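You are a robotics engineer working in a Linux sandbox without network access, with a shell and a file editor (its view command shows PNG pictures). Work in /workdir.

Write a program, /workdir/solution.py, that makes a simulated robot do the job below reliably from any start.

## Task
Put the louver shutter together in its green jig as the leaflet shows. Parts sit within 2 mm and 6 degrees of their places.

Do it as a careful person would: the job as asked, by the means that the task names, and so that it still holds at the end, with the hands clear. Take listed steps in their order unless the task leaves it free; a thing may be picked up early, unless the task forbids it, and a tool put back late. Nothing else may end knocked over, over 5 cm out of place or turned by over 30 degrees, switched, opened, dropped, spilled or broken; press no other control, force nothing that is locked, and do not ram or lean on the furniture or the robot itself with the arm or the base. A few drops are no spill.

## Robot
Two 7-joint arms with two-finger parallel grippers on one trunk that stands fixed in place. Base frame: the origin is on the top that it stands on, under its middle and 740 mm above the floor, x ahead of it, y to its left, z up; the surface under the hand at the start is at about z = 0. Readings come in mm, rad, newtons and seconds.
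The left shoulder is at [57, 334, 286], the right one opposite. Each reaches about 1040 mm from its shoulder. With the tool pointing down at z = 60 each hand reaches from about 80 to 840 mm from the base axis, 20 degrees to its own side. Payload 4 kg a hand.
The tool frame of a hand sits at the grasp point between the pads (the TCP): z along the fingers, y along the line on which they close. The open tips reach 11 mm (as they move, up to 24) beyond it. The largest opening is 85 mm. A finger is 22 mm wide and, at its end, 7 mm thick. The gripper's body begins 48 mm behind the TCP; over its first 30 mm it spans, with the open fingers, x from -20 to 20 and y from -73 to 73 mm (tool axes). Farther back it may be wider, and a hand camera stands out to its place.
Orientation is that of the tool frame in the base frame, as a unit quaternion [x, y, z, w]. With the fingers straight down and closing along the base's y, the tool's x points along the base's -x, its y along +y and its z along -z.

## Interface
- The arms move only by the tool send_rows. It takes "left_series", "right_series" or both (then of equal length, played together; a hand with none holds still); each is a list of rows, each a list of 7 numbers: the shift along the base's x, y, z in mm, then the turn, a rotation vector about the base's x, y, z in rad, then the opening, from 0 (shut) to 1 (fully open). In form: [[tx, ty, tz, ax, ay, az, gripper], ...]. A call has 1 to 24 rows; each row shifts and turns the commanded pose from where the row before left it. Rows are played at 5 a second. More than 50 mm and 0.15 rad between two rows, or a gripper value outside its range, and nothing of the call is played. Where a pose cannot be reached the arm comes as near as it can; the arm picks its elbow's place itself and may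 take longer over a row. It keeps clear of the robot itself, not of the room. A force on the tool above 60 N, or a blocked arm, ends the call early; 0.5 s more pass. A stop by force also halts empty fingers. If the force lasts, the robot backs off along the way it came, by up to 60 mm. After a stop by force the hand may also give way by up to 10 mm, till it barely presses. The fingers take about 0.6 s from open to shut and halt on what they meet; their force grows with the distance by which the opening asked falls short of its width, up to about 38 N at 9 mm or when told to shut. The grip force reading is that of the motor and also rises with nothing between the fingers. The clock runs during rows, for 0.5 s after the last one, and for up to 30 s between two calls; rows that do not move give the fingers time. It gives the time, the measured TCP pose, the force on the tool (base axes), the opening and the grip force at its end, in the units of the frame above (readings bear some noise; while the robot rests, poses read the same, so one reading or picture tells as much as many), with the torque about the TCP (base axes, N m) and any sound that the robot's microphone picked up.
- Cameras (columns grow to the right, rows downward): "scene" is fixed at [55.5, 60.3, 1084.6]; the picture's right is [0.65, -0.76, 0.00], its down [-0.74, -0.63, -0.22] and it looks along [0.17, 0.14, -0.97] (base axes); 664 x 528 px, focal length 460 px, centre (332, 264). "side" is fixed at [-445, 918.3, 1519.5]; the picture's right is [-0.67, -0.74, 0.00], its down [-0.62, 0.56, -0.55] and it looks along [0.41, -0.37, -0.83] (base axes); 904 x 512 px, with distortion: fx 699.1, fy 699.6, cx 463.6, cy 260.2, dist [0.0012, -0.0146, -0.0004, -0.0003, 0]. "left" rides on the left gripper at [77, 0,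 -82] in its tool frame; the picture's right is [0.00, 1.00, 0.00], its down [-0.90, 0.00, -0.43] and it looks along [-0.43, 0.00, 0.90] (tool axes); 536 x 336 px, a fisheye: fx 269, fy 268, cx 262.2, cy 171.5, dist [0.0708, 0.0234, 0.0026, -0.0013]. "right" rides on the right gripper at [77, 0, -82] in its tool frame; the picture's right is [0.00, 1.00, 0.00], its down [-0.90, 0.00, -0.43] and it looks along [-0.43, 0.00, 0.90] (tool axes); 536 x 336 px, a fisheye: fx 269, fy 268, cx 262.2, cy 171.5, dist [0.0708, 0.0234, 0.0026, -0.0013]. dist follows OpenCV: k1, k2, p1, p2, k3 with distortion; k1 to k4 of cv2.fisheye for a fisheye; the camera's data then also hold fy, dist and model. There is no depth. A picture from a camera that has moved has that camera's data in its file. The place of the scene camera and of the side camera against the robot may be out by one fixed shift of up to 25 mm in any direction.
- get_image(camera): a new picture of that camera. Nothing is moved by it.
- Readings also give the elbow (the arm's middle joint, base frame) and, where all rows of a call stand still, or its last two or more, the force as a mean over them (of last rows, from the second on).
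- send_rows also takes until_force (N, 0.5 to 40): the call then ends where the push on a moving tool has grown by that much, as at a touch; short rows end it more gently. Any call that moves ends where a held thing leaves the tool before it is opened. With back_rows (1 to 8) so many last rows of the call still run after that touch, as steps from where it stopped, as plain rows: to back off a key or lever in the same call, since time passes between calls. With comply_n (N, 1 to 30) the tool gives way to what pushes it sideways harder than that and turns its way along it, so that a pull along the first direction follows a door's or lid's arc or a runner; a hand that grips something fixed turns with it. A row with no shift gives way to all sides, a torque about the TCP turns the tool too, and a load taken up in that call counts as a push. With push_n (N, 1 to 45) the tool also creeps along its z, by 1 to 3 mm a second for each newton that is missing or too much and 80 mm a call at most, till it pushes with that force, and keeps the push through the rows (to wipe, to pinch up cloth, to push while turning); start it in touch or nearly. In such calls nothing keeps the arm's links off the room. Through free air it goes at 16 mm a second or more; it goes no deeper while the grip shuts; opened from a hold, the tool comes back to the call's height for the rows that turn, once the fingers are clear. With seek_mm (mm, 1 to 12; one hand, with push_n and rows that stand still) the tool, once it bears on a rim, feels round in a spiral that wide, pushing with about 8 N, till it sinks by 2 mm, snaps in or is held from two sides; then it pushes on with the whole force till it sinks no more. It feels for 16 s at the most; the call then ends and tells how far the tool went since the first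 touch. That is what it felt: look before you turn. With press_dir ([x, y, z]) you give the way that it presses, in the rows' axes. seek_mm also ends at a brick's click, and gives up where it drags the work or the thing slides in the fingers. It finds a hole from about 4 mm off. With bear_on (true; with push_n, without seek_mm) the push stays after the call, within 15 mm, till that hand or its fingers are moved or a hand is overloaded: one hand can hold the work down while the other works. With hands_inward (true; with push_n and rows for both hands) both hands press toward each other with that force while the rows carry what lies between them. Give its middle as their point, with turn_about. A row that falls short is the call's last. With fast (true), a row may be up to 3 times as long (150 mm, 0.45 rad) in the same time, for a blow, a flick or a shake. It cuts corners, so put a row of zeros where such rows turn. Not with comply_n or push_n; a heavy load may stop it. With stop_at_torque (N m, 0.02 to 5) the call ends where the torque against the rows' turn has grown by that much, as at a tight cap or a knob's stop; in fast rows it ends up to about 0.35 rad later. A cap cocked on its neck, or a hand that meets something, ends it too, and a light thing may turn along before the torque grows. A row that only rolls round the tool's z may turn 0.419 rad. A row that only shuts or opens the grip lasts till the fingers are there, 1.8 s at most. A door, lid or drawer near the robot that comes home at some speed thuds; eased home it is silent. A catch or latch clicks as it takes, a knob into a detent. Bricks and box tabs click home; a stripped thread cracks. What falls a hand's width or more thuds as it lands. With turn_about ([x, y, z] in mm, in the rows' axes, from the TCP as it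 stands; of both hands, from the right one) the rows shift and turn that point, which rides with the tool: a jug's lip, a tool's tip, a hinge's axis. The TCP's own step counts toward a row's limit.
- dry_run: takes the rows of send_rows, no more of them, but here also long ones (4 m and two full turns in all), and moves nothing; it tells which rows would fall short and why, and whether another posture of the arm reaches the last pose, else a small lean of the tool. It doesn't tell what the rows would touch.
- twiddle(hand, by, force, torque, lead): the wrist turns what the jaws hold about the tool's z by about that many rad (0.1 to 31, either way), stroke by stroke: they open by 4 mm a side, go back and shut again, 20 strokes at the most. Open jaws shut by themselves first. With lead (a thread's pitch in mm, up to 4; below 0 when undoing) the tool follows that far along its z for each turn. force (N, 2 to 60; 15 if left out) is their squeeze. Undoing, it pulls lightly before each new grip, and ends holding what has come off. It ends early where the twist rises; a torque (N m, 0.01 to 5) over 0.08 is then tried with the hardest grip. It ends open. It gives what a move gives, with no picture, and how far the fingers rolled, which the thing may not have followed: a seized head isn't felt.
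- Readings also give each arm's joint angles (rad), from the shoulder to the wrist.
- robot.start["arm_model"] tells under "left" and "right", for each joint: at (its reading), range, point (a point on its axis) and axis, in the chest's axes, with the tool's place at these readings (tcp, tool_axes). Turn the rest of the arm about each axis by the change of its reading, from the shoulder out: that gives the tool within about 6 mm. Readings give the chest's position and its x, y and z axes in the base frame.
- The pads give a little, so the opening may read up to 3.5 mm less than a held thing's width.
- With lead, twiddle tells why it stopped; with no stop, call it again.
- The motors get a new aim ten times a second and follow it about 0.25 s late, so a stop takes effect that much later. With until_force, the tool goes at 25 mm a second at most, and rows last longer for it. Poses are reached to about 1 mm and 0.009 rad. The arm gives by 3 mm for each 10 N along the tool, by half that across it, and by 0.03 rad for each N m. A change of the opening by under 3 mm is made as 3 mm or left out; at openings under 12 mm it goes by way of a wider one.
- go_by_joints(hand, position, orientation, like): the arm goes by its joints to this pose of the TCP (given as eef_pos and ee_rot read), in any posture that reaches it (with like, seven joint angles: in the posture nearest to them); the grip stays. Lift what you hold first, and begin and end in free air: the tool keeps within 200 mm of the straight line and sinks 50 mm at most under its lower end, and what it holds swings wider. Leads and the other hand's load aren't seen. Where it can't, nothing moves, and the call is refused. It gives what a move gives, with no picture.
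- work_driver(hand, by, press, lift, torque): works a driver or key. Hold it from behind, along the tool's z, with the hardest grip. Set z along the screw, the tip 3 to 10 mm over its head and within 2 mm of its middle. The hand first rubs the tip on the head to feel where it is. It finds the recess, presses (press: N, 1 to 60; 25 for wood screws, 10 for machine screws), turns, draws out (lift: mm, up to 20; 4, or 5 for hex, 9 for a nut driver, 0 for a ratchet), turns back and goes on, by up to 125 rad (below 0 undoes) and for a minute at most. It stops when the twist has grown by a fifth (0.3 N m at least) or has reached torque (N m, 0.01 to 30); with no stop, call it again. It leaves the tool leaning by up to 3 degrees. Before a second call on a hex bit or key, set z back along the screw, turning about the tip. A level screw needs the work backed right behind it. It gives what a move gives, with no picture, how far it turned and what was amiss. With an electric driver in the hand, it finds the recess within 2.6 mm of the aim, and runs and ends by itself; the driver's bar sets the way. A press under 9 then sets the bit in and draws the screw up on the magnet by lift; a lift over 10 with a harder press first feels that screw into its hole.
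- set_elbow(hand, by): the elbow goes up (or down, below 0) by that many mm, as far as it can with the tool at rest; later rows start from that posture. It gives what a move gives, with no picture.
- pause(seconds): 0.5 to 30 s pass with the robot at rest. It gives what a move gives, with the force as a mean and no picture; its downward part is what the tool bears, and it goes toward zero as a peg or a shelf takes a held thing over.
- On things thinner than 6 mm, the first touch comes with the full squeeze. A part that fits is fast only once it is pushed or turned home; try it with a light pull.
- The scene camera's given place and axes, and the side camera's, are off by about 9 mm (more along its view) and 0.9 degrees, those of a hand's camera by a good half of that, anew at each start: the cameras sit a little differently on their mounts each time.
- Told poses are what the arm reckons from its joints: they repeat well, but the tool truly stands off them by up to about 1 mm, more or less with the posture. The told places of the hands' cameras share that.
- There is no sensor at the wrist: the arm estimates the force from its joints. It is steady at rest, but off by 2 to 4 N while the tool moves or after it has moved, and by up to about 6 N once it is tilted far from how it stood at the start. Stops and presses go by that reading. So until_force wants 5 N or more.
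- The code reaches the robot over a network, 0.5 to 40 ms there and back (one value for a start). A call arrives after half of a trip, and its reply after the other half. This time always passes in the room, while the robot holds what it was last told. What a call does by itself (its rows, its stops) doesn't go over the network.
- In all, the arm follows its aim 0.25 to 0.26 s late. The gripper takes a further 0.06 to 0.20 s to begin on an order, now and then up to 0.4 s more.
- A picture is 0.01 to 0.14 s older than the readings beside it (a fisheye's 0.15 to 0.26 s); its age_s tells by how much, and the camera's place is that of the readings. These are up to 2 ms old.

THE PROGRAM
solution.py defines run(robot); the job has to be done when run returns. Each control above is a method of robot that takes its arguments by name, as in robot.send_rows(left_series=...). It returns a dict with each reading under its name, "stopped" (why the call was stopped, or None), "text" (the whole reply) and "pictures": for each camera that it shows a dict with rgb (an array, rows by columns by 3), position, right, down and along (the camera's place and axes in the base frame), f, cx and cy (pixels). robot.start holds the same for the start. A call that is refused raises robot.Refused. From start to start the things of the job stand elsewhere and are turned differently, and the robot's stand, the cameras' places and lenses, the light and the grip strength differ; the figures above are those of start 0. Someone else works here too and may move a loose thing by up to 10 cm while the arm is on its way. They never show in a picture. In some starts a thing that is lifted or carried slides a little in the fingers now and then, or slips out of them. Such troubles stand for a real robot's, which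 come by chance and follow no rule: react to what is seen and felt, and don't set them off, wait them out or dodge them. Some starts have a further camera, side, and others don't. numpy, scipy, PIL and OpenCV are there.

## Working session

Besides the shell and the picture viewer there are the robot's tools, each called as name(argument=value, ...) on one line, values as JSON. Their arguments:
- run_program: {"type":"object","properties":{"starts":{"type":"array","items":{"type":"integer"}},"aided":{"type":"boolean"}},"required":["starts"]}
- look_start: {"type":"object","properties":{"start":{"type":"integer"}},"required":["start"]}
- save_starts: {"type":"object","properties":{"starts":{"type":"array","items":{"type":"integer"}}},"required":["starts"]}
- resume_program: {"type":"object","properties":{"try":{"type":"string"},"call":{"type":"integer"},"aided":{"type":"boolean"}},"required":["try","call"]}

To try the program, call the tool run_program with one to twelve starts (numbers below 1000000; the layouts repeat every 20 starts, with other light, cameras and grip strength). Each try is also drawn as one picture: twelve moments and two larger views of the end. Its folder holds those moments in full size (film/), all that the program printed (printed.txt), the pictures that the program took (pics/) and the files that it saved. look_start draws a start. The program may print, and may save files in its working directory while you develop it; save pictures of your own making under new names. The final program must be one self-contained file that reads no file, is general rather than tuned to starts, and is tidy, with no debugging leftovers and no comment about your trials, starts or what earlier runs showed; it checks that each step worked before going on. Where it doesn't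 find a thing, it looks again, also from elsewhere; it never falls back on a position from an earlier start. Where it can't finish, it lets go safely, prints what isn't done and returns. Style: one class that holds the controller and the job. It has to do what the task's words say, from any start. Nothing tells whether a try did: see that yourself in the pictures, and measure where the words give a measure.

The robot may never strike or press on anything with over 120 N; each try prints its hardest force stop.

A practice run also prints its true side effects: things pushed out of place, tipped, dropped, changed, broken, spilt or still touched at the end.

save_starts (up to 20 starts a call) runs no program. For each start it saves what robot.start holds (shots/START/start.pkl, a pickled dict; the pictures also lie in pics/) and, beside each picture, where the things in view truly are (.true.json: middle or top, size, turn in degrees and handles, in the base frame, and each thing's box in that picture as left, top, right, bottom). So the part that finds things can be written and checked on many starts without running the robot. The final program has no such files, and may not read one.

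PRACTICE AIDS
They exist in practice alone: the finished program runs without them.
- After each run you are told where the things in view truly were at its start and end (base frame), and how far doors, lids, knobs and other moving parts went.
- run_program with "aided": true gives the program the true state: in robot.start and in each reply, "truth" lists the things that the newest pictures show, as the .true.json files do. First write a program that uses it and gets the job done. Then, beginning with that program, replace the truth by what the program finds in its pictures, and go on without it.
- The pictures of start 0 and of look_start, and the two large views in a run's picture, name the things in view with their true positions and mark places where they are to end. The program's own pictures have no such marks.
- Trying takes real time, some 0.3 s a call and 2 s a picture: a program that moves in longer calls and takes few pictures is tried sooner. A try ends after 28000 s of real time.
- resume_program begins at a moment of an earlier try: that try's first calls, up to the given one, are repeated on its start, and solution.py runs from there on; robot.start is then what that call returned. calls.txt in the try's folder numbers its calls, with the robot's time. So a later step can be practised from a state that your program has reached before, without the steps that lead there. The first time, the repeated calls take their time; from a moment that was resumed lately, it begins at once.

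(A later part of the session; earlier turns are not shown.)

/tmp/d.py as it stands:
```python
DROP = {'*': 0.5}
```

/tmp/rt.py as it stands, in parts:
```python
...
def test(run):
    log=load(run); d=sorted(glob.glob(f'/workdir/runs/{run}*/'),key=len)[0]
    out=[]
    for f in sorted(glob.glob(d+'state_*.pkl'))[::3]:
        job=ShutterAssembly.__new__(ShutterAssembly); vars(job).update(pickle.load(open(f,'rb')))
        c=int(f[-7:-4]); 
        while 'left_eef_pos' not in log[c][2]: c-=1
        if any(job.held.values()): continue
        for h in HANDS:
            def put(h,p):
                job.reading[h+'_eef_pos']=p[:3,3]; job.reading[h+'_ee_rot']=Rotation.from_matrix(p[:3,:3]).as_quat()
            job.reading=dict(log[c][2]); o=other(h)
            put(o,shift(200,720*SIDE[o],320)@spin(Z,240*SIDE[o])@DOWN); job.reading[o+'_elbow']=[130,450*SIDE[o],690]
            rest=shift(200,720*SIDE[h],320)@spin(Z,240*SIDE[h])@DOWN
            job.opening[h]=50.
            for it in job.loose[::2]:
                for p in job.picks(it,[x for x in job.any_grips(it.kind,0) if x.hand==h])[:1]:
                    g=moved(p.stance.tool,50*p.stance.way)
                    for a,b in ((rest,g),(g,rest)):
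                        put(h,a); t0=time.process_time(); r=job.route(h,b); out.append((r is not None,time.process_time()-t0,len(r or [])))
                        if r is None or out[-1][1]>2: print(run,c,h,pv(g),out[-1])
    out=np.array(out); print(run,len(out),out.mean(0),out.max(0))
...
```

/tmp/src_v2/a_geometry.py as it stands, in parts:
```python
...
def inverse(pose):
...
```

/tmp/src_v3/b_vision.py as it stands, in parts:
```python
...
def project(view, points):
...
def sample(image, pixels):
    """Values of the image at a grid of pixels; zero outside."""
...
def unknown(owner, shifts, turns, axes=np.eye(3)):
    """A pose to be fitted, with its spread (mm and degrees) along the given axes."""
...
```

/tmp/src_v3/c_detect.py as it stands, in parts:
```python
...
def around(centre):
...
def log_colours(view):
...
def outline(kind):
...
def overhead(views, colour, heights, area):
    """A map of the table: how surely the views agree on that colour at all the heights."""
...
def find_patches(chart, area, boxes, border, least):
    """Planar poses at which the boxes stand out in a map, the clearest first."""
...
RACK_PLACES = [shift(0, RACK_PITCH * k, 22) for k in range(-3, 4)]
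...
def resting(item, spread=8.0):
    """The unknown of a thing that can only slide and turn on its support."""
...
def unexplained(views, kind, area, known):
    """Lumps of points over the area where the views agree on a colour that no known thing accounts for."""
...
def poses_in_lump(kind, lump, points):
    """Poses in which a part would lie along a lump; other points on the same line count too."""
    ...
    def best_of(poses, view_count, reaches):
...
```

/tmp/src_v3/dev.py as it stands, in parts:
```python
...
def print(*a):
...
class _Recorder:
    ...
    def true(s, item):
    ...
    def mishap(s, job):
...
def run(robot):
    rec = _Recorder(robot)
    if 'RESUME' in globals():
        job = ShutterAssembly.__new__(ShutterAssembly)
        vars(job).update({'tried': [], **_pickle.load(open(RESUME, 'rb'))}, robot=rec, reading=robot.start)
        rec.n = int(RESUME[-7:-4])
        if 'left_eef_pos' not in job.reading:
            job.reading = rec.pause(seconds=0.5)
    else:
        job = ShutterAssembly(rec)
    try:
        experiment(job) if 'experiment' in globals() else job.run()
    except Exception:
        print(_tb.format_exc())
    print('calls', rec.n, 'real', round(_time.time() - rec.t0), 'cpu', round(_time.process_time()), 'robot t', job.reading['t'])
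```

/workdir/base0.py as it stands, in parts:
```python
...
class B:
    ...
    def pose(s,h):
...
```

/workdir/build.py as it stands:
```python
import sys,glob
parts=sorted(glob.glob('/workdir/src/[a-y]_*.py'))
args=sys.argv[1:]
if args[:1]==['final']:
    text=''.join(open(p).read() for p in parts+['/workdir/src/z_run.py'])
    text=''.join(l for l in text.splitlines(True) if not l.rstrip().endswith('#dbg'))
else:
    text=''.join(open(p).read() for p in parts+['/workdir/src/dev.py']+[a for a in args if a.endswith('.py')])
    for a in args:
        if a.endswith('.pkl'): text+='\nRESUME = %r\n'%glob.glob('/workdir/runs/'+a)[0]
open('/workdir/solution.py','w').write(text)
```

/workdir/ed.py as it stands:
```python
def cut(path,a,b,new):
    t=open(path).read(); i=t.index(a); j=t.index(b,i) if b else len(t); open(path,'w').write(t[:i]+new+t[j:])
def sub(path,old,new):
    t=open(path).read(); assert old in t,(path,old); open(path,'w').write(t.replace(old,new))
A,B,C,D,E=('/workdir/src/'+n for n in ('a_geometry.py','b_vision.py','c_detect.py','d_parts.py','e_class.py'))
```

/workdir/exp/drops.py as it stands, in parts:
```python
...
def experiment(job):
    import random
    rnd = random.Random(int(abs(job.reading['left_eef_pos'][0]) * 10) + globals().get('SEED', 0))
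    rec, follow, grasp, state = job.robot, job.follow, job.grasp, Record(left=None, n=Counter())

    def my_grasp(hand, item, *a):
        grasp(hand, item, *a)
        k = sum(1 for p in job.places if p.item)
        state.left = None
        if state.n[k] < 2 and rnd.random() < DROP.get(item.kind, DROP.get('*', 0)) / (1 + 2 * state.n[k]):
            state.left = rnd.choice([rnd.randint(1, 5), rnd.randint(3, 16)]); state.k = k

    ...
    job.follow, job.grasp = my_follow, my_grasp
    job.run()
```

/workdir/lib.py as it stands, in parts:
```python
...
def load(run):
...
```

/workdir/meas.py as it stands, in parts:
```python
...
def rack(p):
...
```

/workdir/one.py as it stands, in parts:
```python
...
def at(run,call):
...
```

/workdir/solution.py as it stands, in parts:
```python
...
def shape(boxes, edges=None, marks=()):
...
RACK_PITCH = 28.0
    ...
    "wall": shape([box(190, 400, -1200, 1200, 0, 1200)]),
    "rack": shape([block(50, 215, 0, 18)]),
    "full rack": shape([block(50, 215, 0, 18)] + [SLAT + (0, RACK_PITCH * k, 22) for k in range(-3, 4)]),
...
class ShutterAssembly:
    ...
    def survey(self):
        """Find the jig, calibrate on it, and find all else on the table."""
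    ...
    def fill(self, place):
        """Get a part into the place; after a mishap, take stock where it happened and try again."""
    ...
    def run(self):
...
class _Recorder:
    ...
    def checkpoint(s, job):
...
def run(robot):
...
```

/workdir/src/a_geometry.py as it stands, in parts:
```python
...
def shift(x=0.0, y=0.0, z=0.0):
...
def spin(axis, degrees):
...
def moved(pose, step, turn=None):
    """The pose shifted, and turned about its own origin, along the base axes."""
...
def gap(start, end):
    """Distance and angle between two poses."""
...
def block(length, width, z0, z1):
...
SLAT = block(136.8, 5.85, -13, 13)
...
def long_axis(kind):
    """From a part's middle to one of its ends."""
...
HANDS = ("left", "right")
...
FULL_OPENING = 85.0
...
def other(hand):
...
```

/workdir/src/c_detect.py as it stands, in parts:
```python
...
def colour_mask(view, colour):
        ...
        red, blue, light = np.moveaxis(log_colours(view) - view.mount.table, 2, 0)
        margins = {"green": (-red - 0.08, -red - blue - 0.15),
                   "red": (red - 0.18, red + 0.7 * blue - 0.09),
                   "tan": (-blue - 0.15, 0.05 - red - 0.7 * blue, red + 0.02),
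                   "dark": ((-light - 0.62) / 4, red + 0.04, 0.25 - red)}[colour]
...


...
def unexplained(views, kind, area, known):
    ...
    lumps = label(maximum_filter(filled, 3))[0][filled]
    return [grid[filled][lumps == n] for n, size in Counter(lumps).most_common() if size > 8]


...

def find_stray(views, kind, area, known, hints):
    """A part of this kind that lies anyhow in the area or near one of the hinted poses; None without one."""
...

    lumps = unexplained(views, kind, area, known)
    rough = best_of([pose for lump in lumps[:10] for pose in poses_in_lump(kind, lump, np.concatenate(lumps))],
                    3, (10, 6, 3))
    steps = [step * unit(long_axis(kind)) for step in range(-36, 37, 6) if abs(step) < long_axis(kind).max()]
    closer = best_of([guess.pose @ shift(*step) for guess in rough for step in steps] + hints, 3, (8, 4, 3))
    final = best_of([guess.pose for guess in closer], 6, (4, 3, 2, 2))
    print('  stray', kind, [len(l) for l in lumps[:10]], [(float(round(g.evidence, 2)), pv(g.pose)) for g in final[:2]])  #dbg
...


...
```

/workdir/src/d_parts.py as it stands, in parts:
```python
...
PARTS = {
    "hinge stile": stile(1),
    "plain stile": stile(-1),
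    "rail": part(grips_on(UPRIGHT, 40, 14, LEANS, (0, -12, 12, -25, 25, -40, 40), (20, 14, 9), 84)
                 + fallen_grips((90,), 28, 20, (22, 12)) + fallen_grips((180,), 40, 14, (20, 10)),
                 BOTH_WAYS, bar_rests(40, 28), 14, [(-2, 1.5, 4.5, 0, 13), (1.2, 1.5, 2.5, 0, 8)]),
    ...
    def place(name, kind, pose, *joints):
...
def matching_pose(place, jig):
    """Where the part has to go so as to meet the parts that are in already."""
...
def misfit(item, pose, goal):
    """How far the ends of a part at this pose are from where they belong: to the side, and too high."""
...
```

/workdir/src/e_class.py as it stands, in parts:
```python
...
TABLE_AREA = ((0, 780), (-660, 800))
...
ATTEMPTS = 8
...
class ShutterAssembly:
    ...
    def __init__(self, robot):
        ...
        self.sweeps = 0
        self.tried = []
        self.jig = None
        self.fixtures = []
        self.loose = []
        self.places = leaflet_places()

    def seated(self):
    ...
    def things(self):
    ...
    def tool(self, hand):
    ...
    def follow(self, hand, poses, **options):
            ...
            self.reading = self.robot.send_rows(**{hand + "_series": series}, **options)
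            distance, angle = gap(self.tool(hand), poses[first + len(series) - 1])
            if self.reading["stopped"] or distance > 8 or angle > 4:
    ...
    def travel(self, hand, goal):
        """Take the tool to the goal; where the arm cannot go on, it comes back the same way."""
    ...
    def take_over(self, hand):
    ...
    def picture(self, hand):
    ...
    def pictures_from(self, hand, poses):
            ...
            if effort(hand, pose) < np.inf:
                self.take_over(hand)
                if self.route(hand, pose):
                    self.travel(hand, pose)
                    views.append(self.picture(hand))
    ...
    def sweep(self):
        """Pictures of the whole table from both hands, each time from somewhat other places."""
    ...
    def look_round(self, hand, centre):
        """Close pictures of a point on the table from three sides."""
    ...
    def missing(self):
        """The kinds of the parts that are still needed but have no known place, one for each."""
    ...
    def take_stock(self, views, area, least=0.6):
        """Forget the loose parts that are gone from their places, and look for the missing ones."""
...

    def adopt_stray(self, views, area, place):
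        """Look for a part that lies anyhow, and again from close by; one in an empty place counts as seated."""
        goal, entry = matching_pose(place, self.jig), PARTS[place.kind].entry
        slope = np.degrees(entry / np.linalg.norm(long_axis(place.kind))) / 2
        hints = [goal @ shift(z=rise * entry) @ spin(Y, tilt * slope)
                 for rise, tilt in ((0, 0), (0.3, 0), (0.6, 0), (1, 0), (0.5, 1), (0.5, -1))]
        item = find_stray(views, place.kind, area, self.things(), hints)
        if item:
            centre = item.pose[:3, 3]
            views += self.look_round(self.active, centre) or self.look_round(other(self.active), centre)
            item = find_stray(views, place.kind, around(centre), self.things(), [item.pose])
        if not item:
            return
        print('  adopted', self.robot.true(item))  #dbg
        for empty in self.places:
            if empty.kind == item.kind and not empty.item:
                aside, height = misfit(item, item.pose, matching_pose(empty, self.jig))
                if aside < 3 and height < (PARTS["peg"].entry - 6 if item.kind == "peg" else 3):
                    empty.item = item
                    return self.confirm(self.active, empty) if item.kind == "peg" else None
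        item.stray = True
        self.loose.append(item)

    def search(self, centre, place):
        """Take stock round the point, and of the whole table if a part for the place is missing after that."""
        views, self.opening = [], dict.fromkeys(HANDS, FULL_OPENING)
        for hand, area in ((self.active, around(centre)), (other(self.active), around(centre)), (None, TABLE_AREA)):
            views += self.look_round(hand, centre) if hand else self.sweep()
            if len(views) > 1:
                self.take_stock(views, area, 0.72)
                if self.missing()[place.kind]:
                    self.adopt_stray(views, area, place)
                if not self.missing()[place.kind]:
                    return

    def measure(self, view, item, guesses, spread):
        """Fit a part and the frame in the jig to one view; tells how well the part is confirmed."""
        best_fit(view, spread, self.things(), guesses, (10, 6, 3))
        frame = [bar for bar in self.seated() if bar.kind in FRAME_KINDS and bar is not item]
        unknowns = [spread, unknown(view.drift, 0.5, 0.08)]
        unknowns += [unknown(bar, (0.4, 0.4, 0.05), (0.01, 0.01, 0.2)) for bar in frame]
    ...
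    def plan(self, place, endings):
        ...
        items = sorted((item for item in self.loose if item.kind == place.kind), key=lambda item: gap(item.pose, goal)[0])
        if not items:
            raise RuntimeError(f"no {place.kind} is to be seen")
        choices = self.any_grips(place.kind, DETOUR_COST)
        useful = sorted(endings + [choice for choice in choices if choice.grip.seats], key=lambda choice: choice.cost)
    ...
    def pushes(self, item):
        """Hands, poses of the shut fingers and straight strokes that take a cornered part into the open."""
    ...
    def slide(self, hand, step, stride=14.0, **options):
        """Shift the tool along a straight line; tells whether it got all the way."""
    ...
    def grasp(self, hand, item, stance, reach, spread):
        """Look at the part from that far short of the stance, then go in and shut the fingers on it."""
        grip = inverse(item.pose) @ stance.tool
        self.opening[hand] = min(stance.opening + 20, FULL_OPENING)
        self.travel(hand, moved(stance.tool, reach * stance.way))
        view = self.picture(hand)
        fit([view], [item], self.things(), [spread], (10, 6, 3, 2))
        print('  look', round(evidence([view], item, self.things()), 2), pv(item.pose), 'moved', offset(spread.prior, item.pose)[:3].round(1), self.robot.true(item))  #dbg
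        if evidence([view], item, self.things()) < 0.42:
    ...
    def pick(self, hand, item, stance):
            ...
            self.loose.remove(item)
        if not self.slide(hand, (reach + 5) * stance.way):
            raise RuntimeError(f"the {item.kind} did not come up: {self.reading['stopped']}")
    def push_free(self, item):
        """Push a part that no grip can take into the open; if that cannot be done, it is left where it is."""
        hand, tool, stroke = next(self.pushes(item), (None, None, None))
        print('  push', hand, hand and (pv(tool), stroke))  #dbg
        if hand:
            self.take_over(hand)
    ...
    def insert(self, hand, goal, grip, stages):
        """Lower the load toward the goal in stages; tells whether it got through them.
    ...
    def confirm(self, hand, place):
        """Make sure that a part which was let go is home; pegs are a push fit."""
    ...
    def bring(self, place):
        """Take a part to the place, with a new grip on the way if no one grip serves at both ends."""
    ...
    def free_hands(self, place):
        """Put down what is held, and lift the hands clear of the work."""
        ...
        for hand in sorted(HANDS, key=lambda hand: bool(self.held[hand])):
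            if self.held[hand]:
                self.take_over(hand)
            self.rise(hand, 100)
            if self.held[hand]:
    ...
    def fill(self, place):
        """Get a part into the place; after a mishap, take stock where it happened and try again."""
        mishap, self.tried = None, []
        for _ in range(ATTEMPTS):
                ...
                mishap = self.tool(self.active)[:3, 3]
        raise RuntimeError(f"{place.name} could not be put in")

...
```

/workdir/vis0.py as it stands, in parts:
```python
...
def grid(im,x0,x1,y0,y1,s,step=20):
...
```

```bash
cd /workdir; sed -i "s/vars(job).update(pickle.load(open(f,'rb')))/vars(job).update({'tried':[],**pickle.load(open(f,'rb'))})/" /tmp/rt.py; (timeout 400 python3 /tmp/rt.py 024_start0 027_start18 > /tmp/rt.out 2>&1 &) ; cut -c1-235 runs/027_start13/log.txt | sed -n '/slat 1 call/,$p' | grep -v "insert\|elbow\|in hand" | head -75
```

```text
slat 1 call 297 right cost 0.4 0.1 grip (8.3 -0.0 26.6 | 180.0 20.0 -0.0) 15.6  cpu 0.1
  look 0.87 (302.0 -226.9 22.1 | -0.0 -0.0 -0.1) moved [ 0.8 -0.3 -0. ] true-est [ 0.   0.9 -0.1] tilt 90
  gripped 6.1 19.7 [0.7, 0.3, 1.2] (0.7 -0.6 -0.1 | -0.2 0.1 0.1)
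   [305] stopped in row 3 (right hand): the held thing left the tool; the commanded pose is now the
slat 1: the slat did not come up: stopped in row 3 (right hand): the held thing left the tool; the commanded pose is now the measured one
MISHAP at call 305 right (311.1 -226.3 87.9 | 179.7 19.8 -0.2) {'slat'}
  stray slat [268, 77, 28] [(0.63, '(303.6 -226.6 22.0 | -0.2 0.1 180.0)'), (0.13, '(319.1 -226.7 22.0 | 0.1 -0.1 180.0)')]
  stray slat [373, 113, 94, 54, 35, 29, 15, 12] [(0.63, '(303.7 -226.7 21.7 | -0.5 0.1 -0.1)'), (0.21, '(302.6 -221.5 34.5 | 142.4 -3.2 0.7)')]
  adopted true-est [0.3 0.7 0.3] tilt 90
slat 1 call 327 left cost 0.4 0.1 grip (3.8 0.0 25.8 | 180.0 9.0 -0.0) 15.6  cpu 0.1
slat 1: the left hand has no free way to [ 308. -226.   82.]
MISHAP at call 329 left (200.2 720.1 319.1 | 179.9 -0.1 59.8) {'slat'}
  stray slat [73198, 3539, 275, 195, 12] [(0.37, '(54.0 946.6 39.6 | 48.1 -25.2 -25.3)'), (0.35, '(121.1 938.2 48.8 | 60.8 -39.6 -48.9)')]
  stray slat [73198, 3539, 275, 195, 12] [(0.37, '(54.0 946.6 39.6 | 48.1 -25.2 -25.3)'), (0.35, '(121.1 938.2 48.8 | 60.8 -39.6 -48.9)')]
  stray slat [115699, 60562, 45893, 1833, 676, 526, 382, 125, 105, 68] [(0.63, '(303.7 -227.1 22.9 | -2.7 -0.1 0.2)'), (0.18, '(264.0 -225.9 20.1 | 96.7 -7.7 7.7)')]
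  stray slat [325, 107, 42] [(0.62, '(303.8 -226.8 22.1 | 0.9 0.2 180.0)'), (0.13, '(232.4 -59.4 19.3 | 31.3 2.4 94.0)')]
  adopted true-est [-0.2 -0.8 -0.1] tilt 90
slat 1 call 381 right cost 1.9 0.1 grip (-8.3 0.0 26.6 | 180.0 20.0 180.0) 15.6  cpu 0.1
  look 0.88 (303.7 -226.8 21.8 | 0.7 -0.4 180.0) moved [-0.1 -0.  -0.3] true-est [-0.3 -0.8  0.2] tilt 90
  gripped 6.1 19.6 [0.3, 0.6, 2.4] (-0.8 -0.2 0.2 | -0.1 0.0 -0.1)
  confirm 0.82 (0.2 -0.7 -0.6 | -1.0 0.1 0.0) [ 0.6 -0.6] true-est [ 0.  -0.3  0.9] tilt 50
slat 2 call 409 right cost 0.4 0.1 grip (8.3 0.0 26.6 | 180.0 20.0 -0.0) 15.6  cpu 0.1
  look 0.85 (302.2 -254.8 22.1 | -0.0 -0.0 -0.1) moved [ 0.8 -0.2 -0. ] true-est [-0.2  0.8 -0.1] tilt 90
  gripped 6.1 19.8 [-1.9, 0.5, 2.7] (1.0 -0.4 0.8 | -0.3 -0.0 -0.1)
   [417] stopped in row 1 (right hand): the held thing left the tool; the commanded pose is now the
slat 2: the right hand did not get through: stopped in row 1 (right hand): the held thing left the tool; the commanded pose is now the measured one
MISHAP at call 417 right (310.8 -254.4 98.1 | 179.9 20.3 -0.1) {'slat'}
  stray slat [2080, 373, 324] [(0.24, '(313.4 -518.9 61.6 | 18.2 1.2 -1.9)'), (0.22, '(325.4 -519.4 61.3 | 18.4 1.0 -1.5)')]
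  stray slat [2080, 373, 324] [(0.24, '(313.4 -518.9 61.6 | 18.2 1.2 -1.9)'), (0.22, '(325.4 -519.4 61.3 | 18.4 1.0 -1.5)')]
  stray slat [139341, 39791, 2084, 865, 244, 56, 39, 38, 37, 35] [(0.29, '(304.0 108.9 37.9 | 89.6 -0.6 -0.3)'), (0.26, '(335.4 108.7 34.6 | 72.4 0.1 0.1)')]
slat 2 call 464 left cost 0.6 0.2 grip (-5.9 0.0 26.3 | 180.0 14.0 180.0) 15.6  cpu 0.1
slat 2: the left hand has no free way to [ 296. -282.   82.]
MISHAP at call 465 left (200.6 719.5 319.7 | -179.9 -0.1 60.0) {'slat'}
  stray slat [71787, 3630, 567, 256] [(0.32, '(120.8 935.0 51.2 | 59.9 -38.9 -47.3)'), (0.09, '(90.3 961.6 21.9 | 56.3 -36.0 -41.3)')]
  stray slat [71787, 3630, 567, 256] [(0.32, '(120.8 935.0 51.2 | 59.9 -38.9 -47.3)'), (0.09, '(90.3 961.6 21.9 | 56.3 -36.0 -41.3)')]
  stray slat [98649, 57431, 13298, 4602, 2041, 1545, 744, 434, 115, 51] [(0.27, '(733.6 -534.4 37.8 | 25.7 19.4 72.0)'), (0.27, '(739.5 -506.0 30.6 | 54.2 22.2 67.5)')]
slat 2 call 503 right cost 1.9 0.1 grip (8.3 0.0 26.6 | 180.0 20.0 -0.0) 15.6  cpu 0.1
  look 0.87 (302.0 -310.7 22.1 | -0.0 -0.0 -0.1) moved [ 0.5 -0.2 -0. ] true-est [ 0.   0.7 -0.1] tilt 90
  gripped 6.1 19.2 [-1.7, 1.9, 1.0] (-0.6 -0.5 0.2 | -0.1 -0.3 0.2)
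  confirm 0.82 (0.4 -0.9 -1.2 | -1.0 -0.1 -0.1) [ 0.6 -1.5] true-est [-1.2  0.6  1.5] tilt 50
slat 3 call 530 right cost 0.4 0.1 grip (5.9 0.0 26.3 | 180.0 14.0 -0.0) 15.6  cpu 0.1
  look 0.88 (302.1 -339.0 22.1 | -0.0 -0.0 -0.1) moved [ 0.9 -0.5 -0. ] true-est [-0.1  1.  -0.1] tilt 90
  gripped 6.1 19.8 [-0.6, 2.6, 0.4] (0.5 -0.2 -0.2 | 0.1 -0.1 0.2)
  confirm 0.82 (0.3 -1.0 -0.2 | -1.0 -0.1 -0.1) [ 0.8 -0.5] true-est [0.9 0.7 0.5] tilt 50
slat 4 call 560 right cost 0.3 0.1 grip (5.9 0.0 26.3 | 180.0 14.0 -0.0) 15.6  cpu 0.1
  look 0.91 (301.7 -366.6 22.1 | -0.0 -0.0 -0.1) moved [0.4 0.  0. ] true-est [ 0.3  0.6 -0.1] tilt 90
  gripped 6.1 19.6 [-2.2, 2.8, 0.9] (-0.7 0.2 -0.2 | -0.1 -0.1 -0.0)
  confirm 0.82 (0.2 -1.4 -0.7 | -0.8 -0.1 -0.0) [ 0.8 -1.3] true-est [-0.  1.  1.] tilt 50
slat 5 call 592 right cost 0.3 0.1 grip (5.9 0.0 26.3 | 180.0 14.0 -0.0) 15.6  cpu 0.1
  look 0.92 (302.0 -394.8 22.1 | -0.0 -0.0 -0.0) moved [ 0.6 -0.1 -0. ] 
  gripped 6.1 19.6 [-1.4, 0.9, 0.4] (-0.9 -0.2 -0.0 | -0.0 -0.0 -0.3)
  confirm 0.83 (0.4 -1.0 -1.1 | -1.0 -0.0 -0.0) [ 0.6 -1.4] 
slat 6: no slat is to be seen
MISHAP at call 625 right (342.0 -57.5 99.8 | 179.8 0.4 4.6) {'slat'}
  stray slat [1419, 35, 25, 10] [(0.48, '(330.1 87.5 56.1 | 20.0 0.9 0.5)'), (0.41, '(327.2 89.6 56.1 | 27.2 12.8 6.3)')]
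  stray slat [2307, 734, 92, 77, 42, 26, 20, 14, 11, 10] [(0.47, '(331.1 71.0 23.6 | 89.7 0.3 -0.0)'), (0.42, '(343.0 71.0 23.5 | 89.8 0.3 0.0)')]
  stray slat [115624, 33338, 7733, 2107, 1950, 1919, 596, 559, 529, 436] [(0.46, '(330.0 71.8 21.8 | 89.2 -0.9 -0.6)'), (0.4, '(341.1 71.7 22.3 | 89.2 1.3 0.7)')]
slat 6: no slat is to be seen
MISHAP at call 678 right (381.8 -550.6 319.6 | 179.9 0.1 -114.7) {'slat'}
  stray slat [179318] [(0.53, '(336.8 -51.5 43.2 | 26.0 0.1 -0.5)'), (0.51, '(336.8 -61.5 47.6 | 27.6 -0.1 -1.0)')]
  stray slat [179318] [(0.53, '(336.8 -51.5 43.2 | 26.0 0.1 -0.5)'), (0.51, '(336.8 -61.5 47.6 | 27.6 -0.1 -1.0)')]
  stray slat [149396, 41451, 1344, 807, 507, 241, 156, 91, 75, 56] [(0.69, '(306.5 -264.9 21.9 | 82.2 2.0 -176.7)'), (0.69, '(306.2 -264.2 21.1 | 90.9 1.1 -177.8)')]
  stray slat [2915, 1240, 71, 45] [(0.74, '(306.9 -264.1 21.1 | 89.8 0.7 -177.9)'), (0.21, '(292.8 -268.5 61.0 | 6.2 47.1 -167.6)')]
  adopted true-est [-1.1 -0.1  1. ] tilt 0
slat 6 call 732 right cost 16.3 0.0 grip (-30.8 24.0 0.0 | -90.0 0.0 -166.0) 36 MEET (410.0 280.0 85.0 | 59.3 4.6 161.1)(5.9 -0.0 26.3 | 180.0 14.0 -0.0) cpu 0.3
  look 0.87 (306.7 -264.2 20.9 | 89.8 -0.2 -178.2) moved [-0.2 -0.1 -0.2] true-est [-1.3  0.1  1.1] tilt 0
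  gripped 31.9 20.6 [-1.1, -6.5, 4.6] (0.2 3.4 -0.6 | -0.4 -0.0 0.6)
slat 6: the fingers did not get the slat
MISHAP at call 742 right (337.8 -262.7 81.1 | -179.9 14.4 1.7) {'slat'}
  stray slat [2492, 965, 853, 33] [(0.21, '(340.2 -509.9 65.0 | 119.4 0.8 -0.9)'), (0.17, '(243.2 -81.8 47.8 | 137.4 -3.6 -84.9)')]
  stray slat [2492, 965, 853, 33] [(0.21, '(340.2 -509.9 65.0 | 119.4 0.8 -0.9)'), (0.17, '(243.2 -81.8 47.8 | 137.4 -3.6 -84.9)')]
  stray slat [106205, 13335, 3821, 2778, 2437, 1734, 1652, 1111, 387, 164] [(0.25, '(718.3 -547.9 45.1 | -28.8 23.9 72.0)'), (0.22, '(743.8 -527.4 16.6 | 114.9 20.8 72.5)')]
slat 6: no slat is to be seen
MISHAP at call 780 right (330.2 -679.5 320.4 | -179.9 0.0 -45.0) {'slat'}
  stray slat [270836, 438, 41] [(-0.4000000059604645, '(336.8 -59.1 51.8 | 40.0 0.0 -0.2)'), (-0.56, '(336.8 -49.1 39.9 | 40.7 -9.9 -8.6)')]
```

```bash
cd /workdir; python3 - <<'EOF'
import sys; sys.path.insert(0,'/workdir')
from one import *
log=load('027_start13'); ims=[]
for c in (305,417,742):
    idx=[i for i in range(c,len(log)) if log[i][0]=='get_image'][:3]; print(idx,[(t['centre'],t['yaw'],t['tilt']) for t in log[idx[1]][2]['truth'] if 'slat' in t['name'] and t['centre'][1]<-200])
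    ims.append(np.hstack([log[i][2]['pictures'][log[i][1]['camera']]['rgb'][...,::-1] for i in idx]))
cv2.imwrite('/tmp/a.png',np.vstack(ims))
EOF
```

```text
[311, 314, 317] [([304.0, -226.0, 22.0], 56.0, 90), ([302.0, -254.0, 22.0], -90.0, 90), ([302.0, -282.0, 22.0], -90.0, 90), ([302.0, -310.0, 22.0], -90.0, 90), ([302.0, -338.0, 22.0], -90.0, 90), ([302.0, -366.0, 22.0], -90.0, 90)]
[423, 426, 429] [([308.0, -263.0, 21.0], -88.0, 0), ([302.0, -282.0, 22.0], -90.0, 90), ([302.0, -310.0, 22.0], -90.0, 90), ([302.0, -338.0, 22.0], -90.0, 90), ([302.0, -366.0, 22.0], -90.0, 90)]
[747, 750, 753] [([308.0, -265.0, 21.0], -90.0, 0), ([302.0, -282.0, 22.0], 179.0, 90)]
```

View /tmp/a.png

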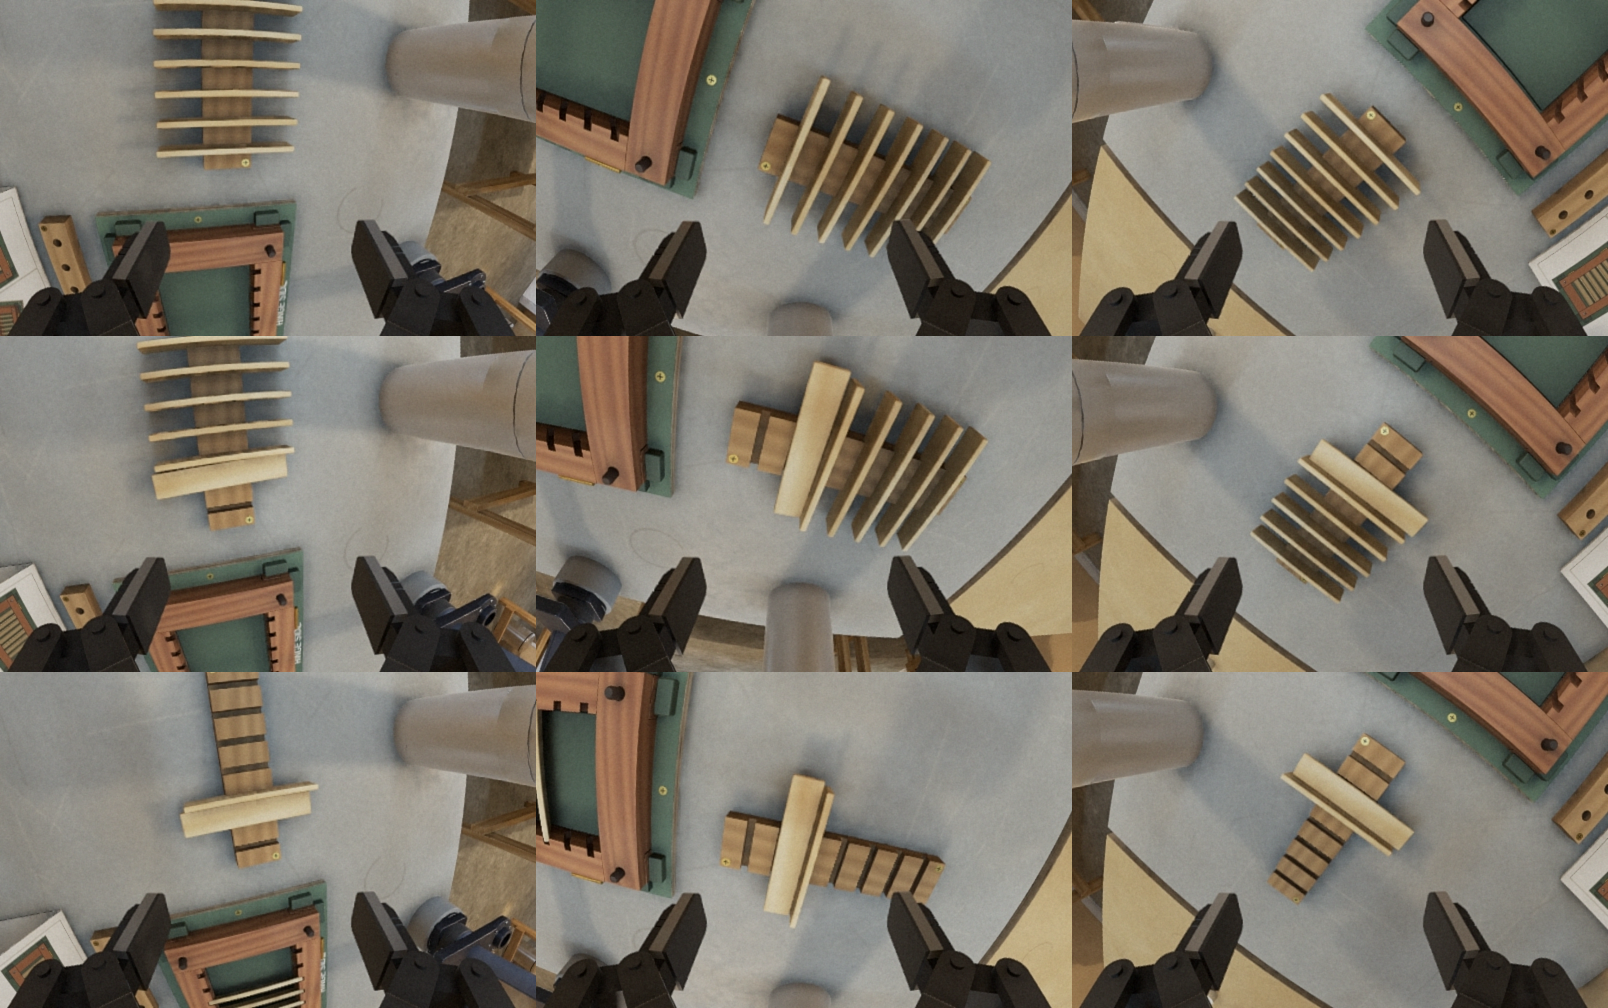

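```bash
cd /workdir; cat /tmp/rt.out; python3 sf.py 027_start13 417 slat; python3 - <<'EOF'
import sys; sys.path.insert(0,'/workdir')
from one import *
job,log,view=at('027_start13',417)
v=view(426); lc=log_colours(v)-v.mount.table
for nm,p in dict(flat=(330,-262,24),flat2=(270,-262,24),rack=(302,-240,18),top=(340,-282,35),top2=(340,-310,35),side=(350,-279,22),frame=(337,-110,40),table=(400,-260,0)).items():
    print(nm,sample(lc,project(v,np.array([[p]],float)))[0,0],sample(v.rgb,project(v,np.array([[p]],float)))[0,0])
EOF
```

```text
truth [([308.0, -263.0, 21.0], -88.0, 0)]
  stray slat [2161, 373, 326] [(0.24, '(313.4 -518.9 61.6 | 18.2 1.2 -1.9)'), (0.22, '(325.4 -519.4 61.3 | 18.4 1.0 -1.5)')]
1.8s
flat [ 0.13 -0.27 -0.  ] [182.02 156.82 113.19]
flat2 [ 0.06 -0.14  0.17] [197.69 184.94 152.83]
rack [ 0.22 -0.31 -0.23] [153.3  121.    83.25]
top [ 0.14 -0.28  0.01] [186.12 160.43 113.63]
top2 [ 0.13 -0.24 -0.01] [178.33 154.54 114.98]
side [ 0.23 -0.38 -0.98] [73.02 56.6  35.82]
frame [ 0.34 -0.23 -0.29] [153.16 106.22  79.54]
table [0. 0. 0.] [0. 0. 0.]
```

View /tmp/a.png

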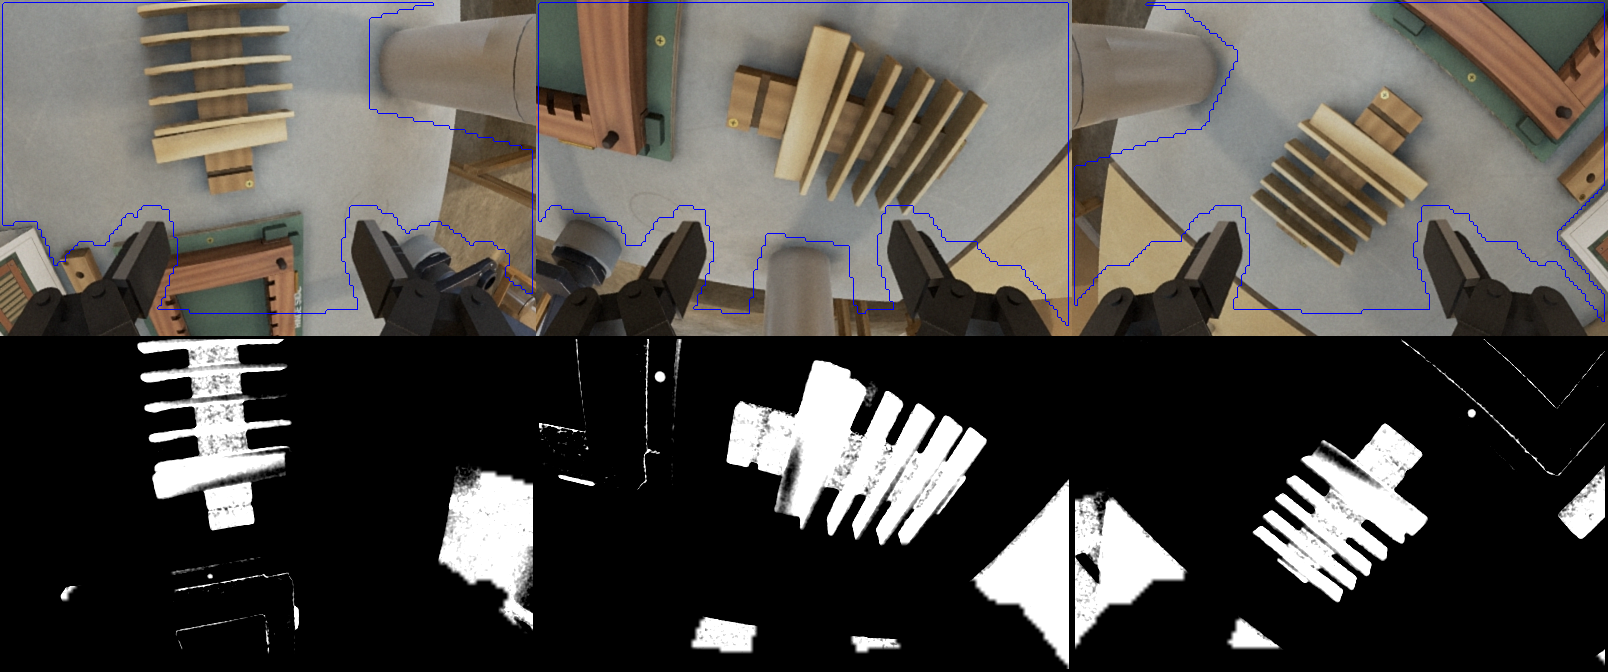

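```bash
cd /workdir; cat > /tmp/e.py <<'EOF'
import sys; sys.path.insert(0,'/workdir')
from ed import *
sub(C,'''        margins = {"green"''','''        tan = (-blue - 0.15 + 0.25 * np.maximum(light, 0), 0.05 - red - 0.7 * blue, red + 0.02)
        margins = {"green"''')
sub(C,'''"tan": (-blue - 0.15, 0.05 - red - 0.7 * blue, red + 0.02),''','''"tan": tan, "pale": (*tan, (light + 0.25) / 3, 0.2 - red),''')
sub(C,'''    return [grid[filled][lumps == n] for n, size in Counter(lumps).most_common() if size > 8]''',
'''    return [grid[filled][lumps == n] for n, size in Counter(lumps).most_common() if 8 < size < 30 * len(outline(kind))]''')
cut(C,'    lumps = unexplained(views, kind, area, known)','    steps = [step','''    lumps = unexplained(views, kind, area, known)
    pairs = [np.r_[one, two] for one, two in itertools.combinations(lumps[:6], 2)
             if np.linalg.norm(one.mean(0) - two.mean(0)) < 2 * long_axis(kind).max()]
    poses = [pose for lump in lumps[:10] + pairs for pose in poses_in_lump(kind, lump, np.concatenate(lumps))]
    rough = best_of(poses + (flat_slats(views, area) if kind == "slat" else []), 3, (10, 6, 3))
''')
sub(C,'def find_stray(','''def flat_slats(views, area):
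    """Poses of pale patches with the size of a slat's face, at any height."""
    face = np.array([block(2 * SLAT[1, 0], 2 * SLAT[1, 2], 0, 0)])
    return [patch @ shift(z=height - SLAT[1, 1]) @ spin(X, 90) for height in (6, 15, 24, 35, 46)
            for patch in find_patches(overhead(views, "pale", [height], area), area, face, 6, 0.2)[:3]]


def find_stray(''')
# bookkeeping
sub(E,'        self.tried = []\n','        self.tried = []\n        self.focus = None\n        self.losses = {}\n')
sub(E,'''            distance, angle = gap(self.tool(hand), poses[first''','''            if self.held[hand]:
                self.focus = self.tool(hand)[:3, 3]
            distance, angle = gap(self.tool(hand), poses[first''')
cut(E,'    def adopt_stray(','    def measure(','''    def adopt_stray(self, views, area, place):
        """Look for a part that lies anyhow, and again from close by; one in an empty place counts as seated."""
        goal, entry = matching_pose(place, self.jig), PARTS[place.kind].entry
        slope = np.degrees(entry / np.linalg.norm(long_axis(place.kind))) / 2
        hints = [goal @ shift(z=rise * entry) @ spin(Y, tilt * slope)
                 for rise, tilt in ((0, 0), (0.3, 0), (0.6, 0), (1, 0), (0.5, 1), (0.5, -1))]
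        hints += [rack.pose @ slot for rack in self.fixtures for slot in RACK_PLACES
                  if (rack.kind, place.kind) == ("rack", "slat")]
        item = find_stray(views, place.kind, area, self.things(), hints)
        if item:
            centre = item.pose[:3, 3]
            views += self.look_round(self.active, centre) or self.look_round(other(self.active), centre)
            item = find_stray(views, place.kind, around(centre), self.things(), [item.pose])
        if not item:
            return False
        print('  adopted', self.robot.true(item))  #dbg
        for empty in self.places:
            if empty.kind == item.kind and not empty.item:
                aside, height = misfit(item, item.pose, matching_pose(empty, self.jig))
                if aside < 3 and height < (PARTS["peg"].entry - 6 if item.kind == "peg" else 3):
                    empty.item = item
                    if item.kind == "peg":
                        self.confirm(self.active, empty)
                    return True
        item.stray = True
        self.loose.append(item)
        return True

    def search(self, place):
        """Take stock where the work was last, and of the whole table if a part for the place is missing after that."""
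        centre, views, self.opening = self.focus, [], dict.fromkeys(HANDS, FULL_OPENING)
        for hand, area in ((self.active, around(centre)), (other(self.active), around(centre)), (None, TABLE_AREA)):
            views += self.look_round(hand, centre) if hand else self.sweep()
            if len(views) > 1:
                self.take_stock(views, area, 0.72)
                while self.missing()[place.kind] and self.adopt_stray(views, area, place):
                    pass
                if not self.missing()[place.kind]:
                    return
        self.losses[place.kind] = centre

''')
sub(E,'''        if not items:
            raise''','''        if not items:
            self.focus = self.losses.pop(place.kind, goal[:3, 3])
            raise''')
sub(E,'''        """Look at the part from that far short of the stance, then go in and shut the fingers on it."""
        grip = inverse(item.pose) @ stance.tool
        self.opening[hand] = min(stance.opening + 20, FULL_OPENING)
        self.travel(hand, moved(stance.tool, reach * stance.way))
        view = self.picture(hand)
''','''        """Look at the part from that far short of the stance, then go in and shut the fingers on it."""
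        grip = inverse(item.pose) @ stance.tool
        self.opening[hand] = min(stance.opening + 20, FULL_OPENING)
        self.travel(hand, moved(stance.tool, reach * stance.way))
        self.loose = [loose for loose in self.loose if loose is not item]
        view = self.picture(hand)
''')
cut(E,'        self.take_over(hand)\n        try:\n            self.grasp','        if not self.slide(hand, (reach + 5)','''        self.focus = item.pose[:3, 3]
        self.take_over(hand)
        self.grasp(hand, item, stance, reach, unknown(item, (3, 3, 0.5), (0.7, 0.7, 3)) if item.stray else resting(item, 3))
''')
sub(E,'''        hand, tool, stroke = next(self.pushes(item), (None, None, None))
''','''        hand, tool, stroke = next(self.pushes(item), (None, None, None))
        self.focus = item.pose[:3, 3]
''')
cut(E,'        mishap, self.tried = None, []','        raise RuntimeError(f"{place.name} could','''        self.tried, self.focus = [], matching_pose(place, self.jig)[:3, 3]
        for attempt in range(ATTEMPTS):
            try:
                if attempt:
                    self.free_hands(place)
                    self.search(place)
                return None if place.item else self.bring(place)
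            except (RuntimeError, self.robot.Refused) as trouble:
                print(f"{place.name}: {trouble}")
                self.robot.mishap(self)  #dbg
''')
sub('/workdir/src/dev.py',"{'tried': [], ","{'tried': [], 'losses': {}, 'focus': None, ")
sub('/workdir/one.py',"{'tried':[],","{'tried':[],'losses':{},")
EOF
python3 /tmp/e.py;  python3 sf.py 027_start13 417 slat; python3 sf.py 027_start13 742 slat;python3 sf.py 027_start13 305 slat; cat /tmp/rt.out; python3 -c "
from lib import *
print({k:30*len(outline(k)) for k in PARTS})"
```

```text
truth [([308.0, -263.0, 21.0], -88.0, 0)]
  stray slat [2219, 946, 373] [(0.75, '(307.0 -264.1 21.1 | 94.8 -1.0 2.7)'), (0.38, '(281.9 -264.6 20.7 | -81.5 0.7 -178.3)')]
2.8s
truth [([308.0, -265.0, 21.0], -90.0, 0), ([302.0, -282.0, 22.0], 179.0, 90)]
  stray slat [2644, 1921, 853, 33] [(0.78, '(306.9 -265.1 21.2 | 83.5 1.3 -179.6)'), (0.37, '(295.8 -265.4 23.5 | 74.6 0.6 0.2)')]
2.9s
truth [([304.0, -226.0, 22.0], 56.0, 90)]
  stray slat [387, 173, 28] [(0.63, '(303.6 -226.6 22.0 | 179.8 0.1 180.0)'), (0.13, '(330.1 -226.7 22.0 | 179.9 0.0 180.0)')]
2.8s
024_start0 200 [ 1.    0.26 26.41] [ 1.    0.62 43.  ]
027_start18 88 [ 1.    0.21 22.64] [ 1.    0.67 50.  ]
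{'hinge stile': 51180, 'plain stile': 49260, 'rail': 34440, 'cover': 24780, 'slat': 8640, 'peg': 1980}
```

```bash
cd /workdir; cat > /tmp/e.py <<'EOF'
import sys; sys.path.insert(0,'/workdir')
from ed import *
sub(A,'''"rack": shape([block(50, 215, 0, 18)]),''','''"rack": shape([block(50, 215, 0, 9)] + [block(50, 20, 9, 18) + (0, RACK_PITCH * k, 0) for k in np.arange(-3.5, 4)]),''')
sub('/workdir/exp/drops.py',"random.Random(int(abs(job.reading['left_eef_pos'][0]) * 10) + globals().get('SEED', 0))","random.Random(int(abs(job.reading['left_eef_pos'][0]) * 10) + SEED)")
sub('/workdir/exp/drops.py',"    job.run()","""    for place in job.places:
        if not job.jig: job.survey()
        if not place.item and place.kind not in SKIP:
            job.robot.checkpoint(job); job.fill(place)""")
EOF
python3 /tmp/e.py; cat > drop.sh <<'EOF'
#!/bin/bash
# drop.sh SEED DROP SKIP [state]
printf "\nSEED=$1\nDROP=$2\nSKIP=$3\nATTEMPTS=6\n" > /tmp/d.py; python3 /workdir/build.py exp/drops.py /tmp/d.py $4
EOF
chmod +x drop.sh; cat > lg.sh <<'EOF'
#!/bin/bash
d=${1:+/workdir/runs/$1/}; d=${d:-$(ls -d /workdir/runs/*/ | tail -1)}; echo $d
grep -v "${2:-insert\|elbow\|in hand\|look 0.[789]\|gripped\|^   \[}" $d/log.txt | cut -c1-${W:-200}
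EOF
chmod +x lg.sh; grep "slat 1 call" runs/027_start1[4579]/log.txt runs/024_start4/log.txt | cut -c1-80; ./drop.sh 1 "{'slat':0.9}" "['cover']" 027_start19/state_$(grep "slat 1 call" runs/027_start19/log.txt | head -1 | cut -d' ' -f4).pkl; tail -6 solution.py
```

```text
runs/027_start14/log.txt:slat 1 call 285 right cost 0.4 0.1 grip (8.3 0.0 26.6 |
runs/027_start15/log.txt:slat 1 call 356 right cost 0.4 0.1 grip (8.3 0.0 26.6 |
runs/027_start17/log.txt:slat 1 call 362 left cost 0.1 0.1 grip (3.8 0.0 25.8 | 
runs/027_start19/log.txt:slat 1 call 350 right cost 0.4 0.1 grip (8.3 0.0 26.6 |
runs/024_start4/log.txt:slat 1 call 315 left cost 0.4 0.1 grip (3.8 -0.0 25.8 | 
SEED=1
DROP={'slat':0.9}
SKIP=['cover']
ATTEMPTS=6

RESUME = '/workdir/runs/027_start19/state_350.pkl'
```

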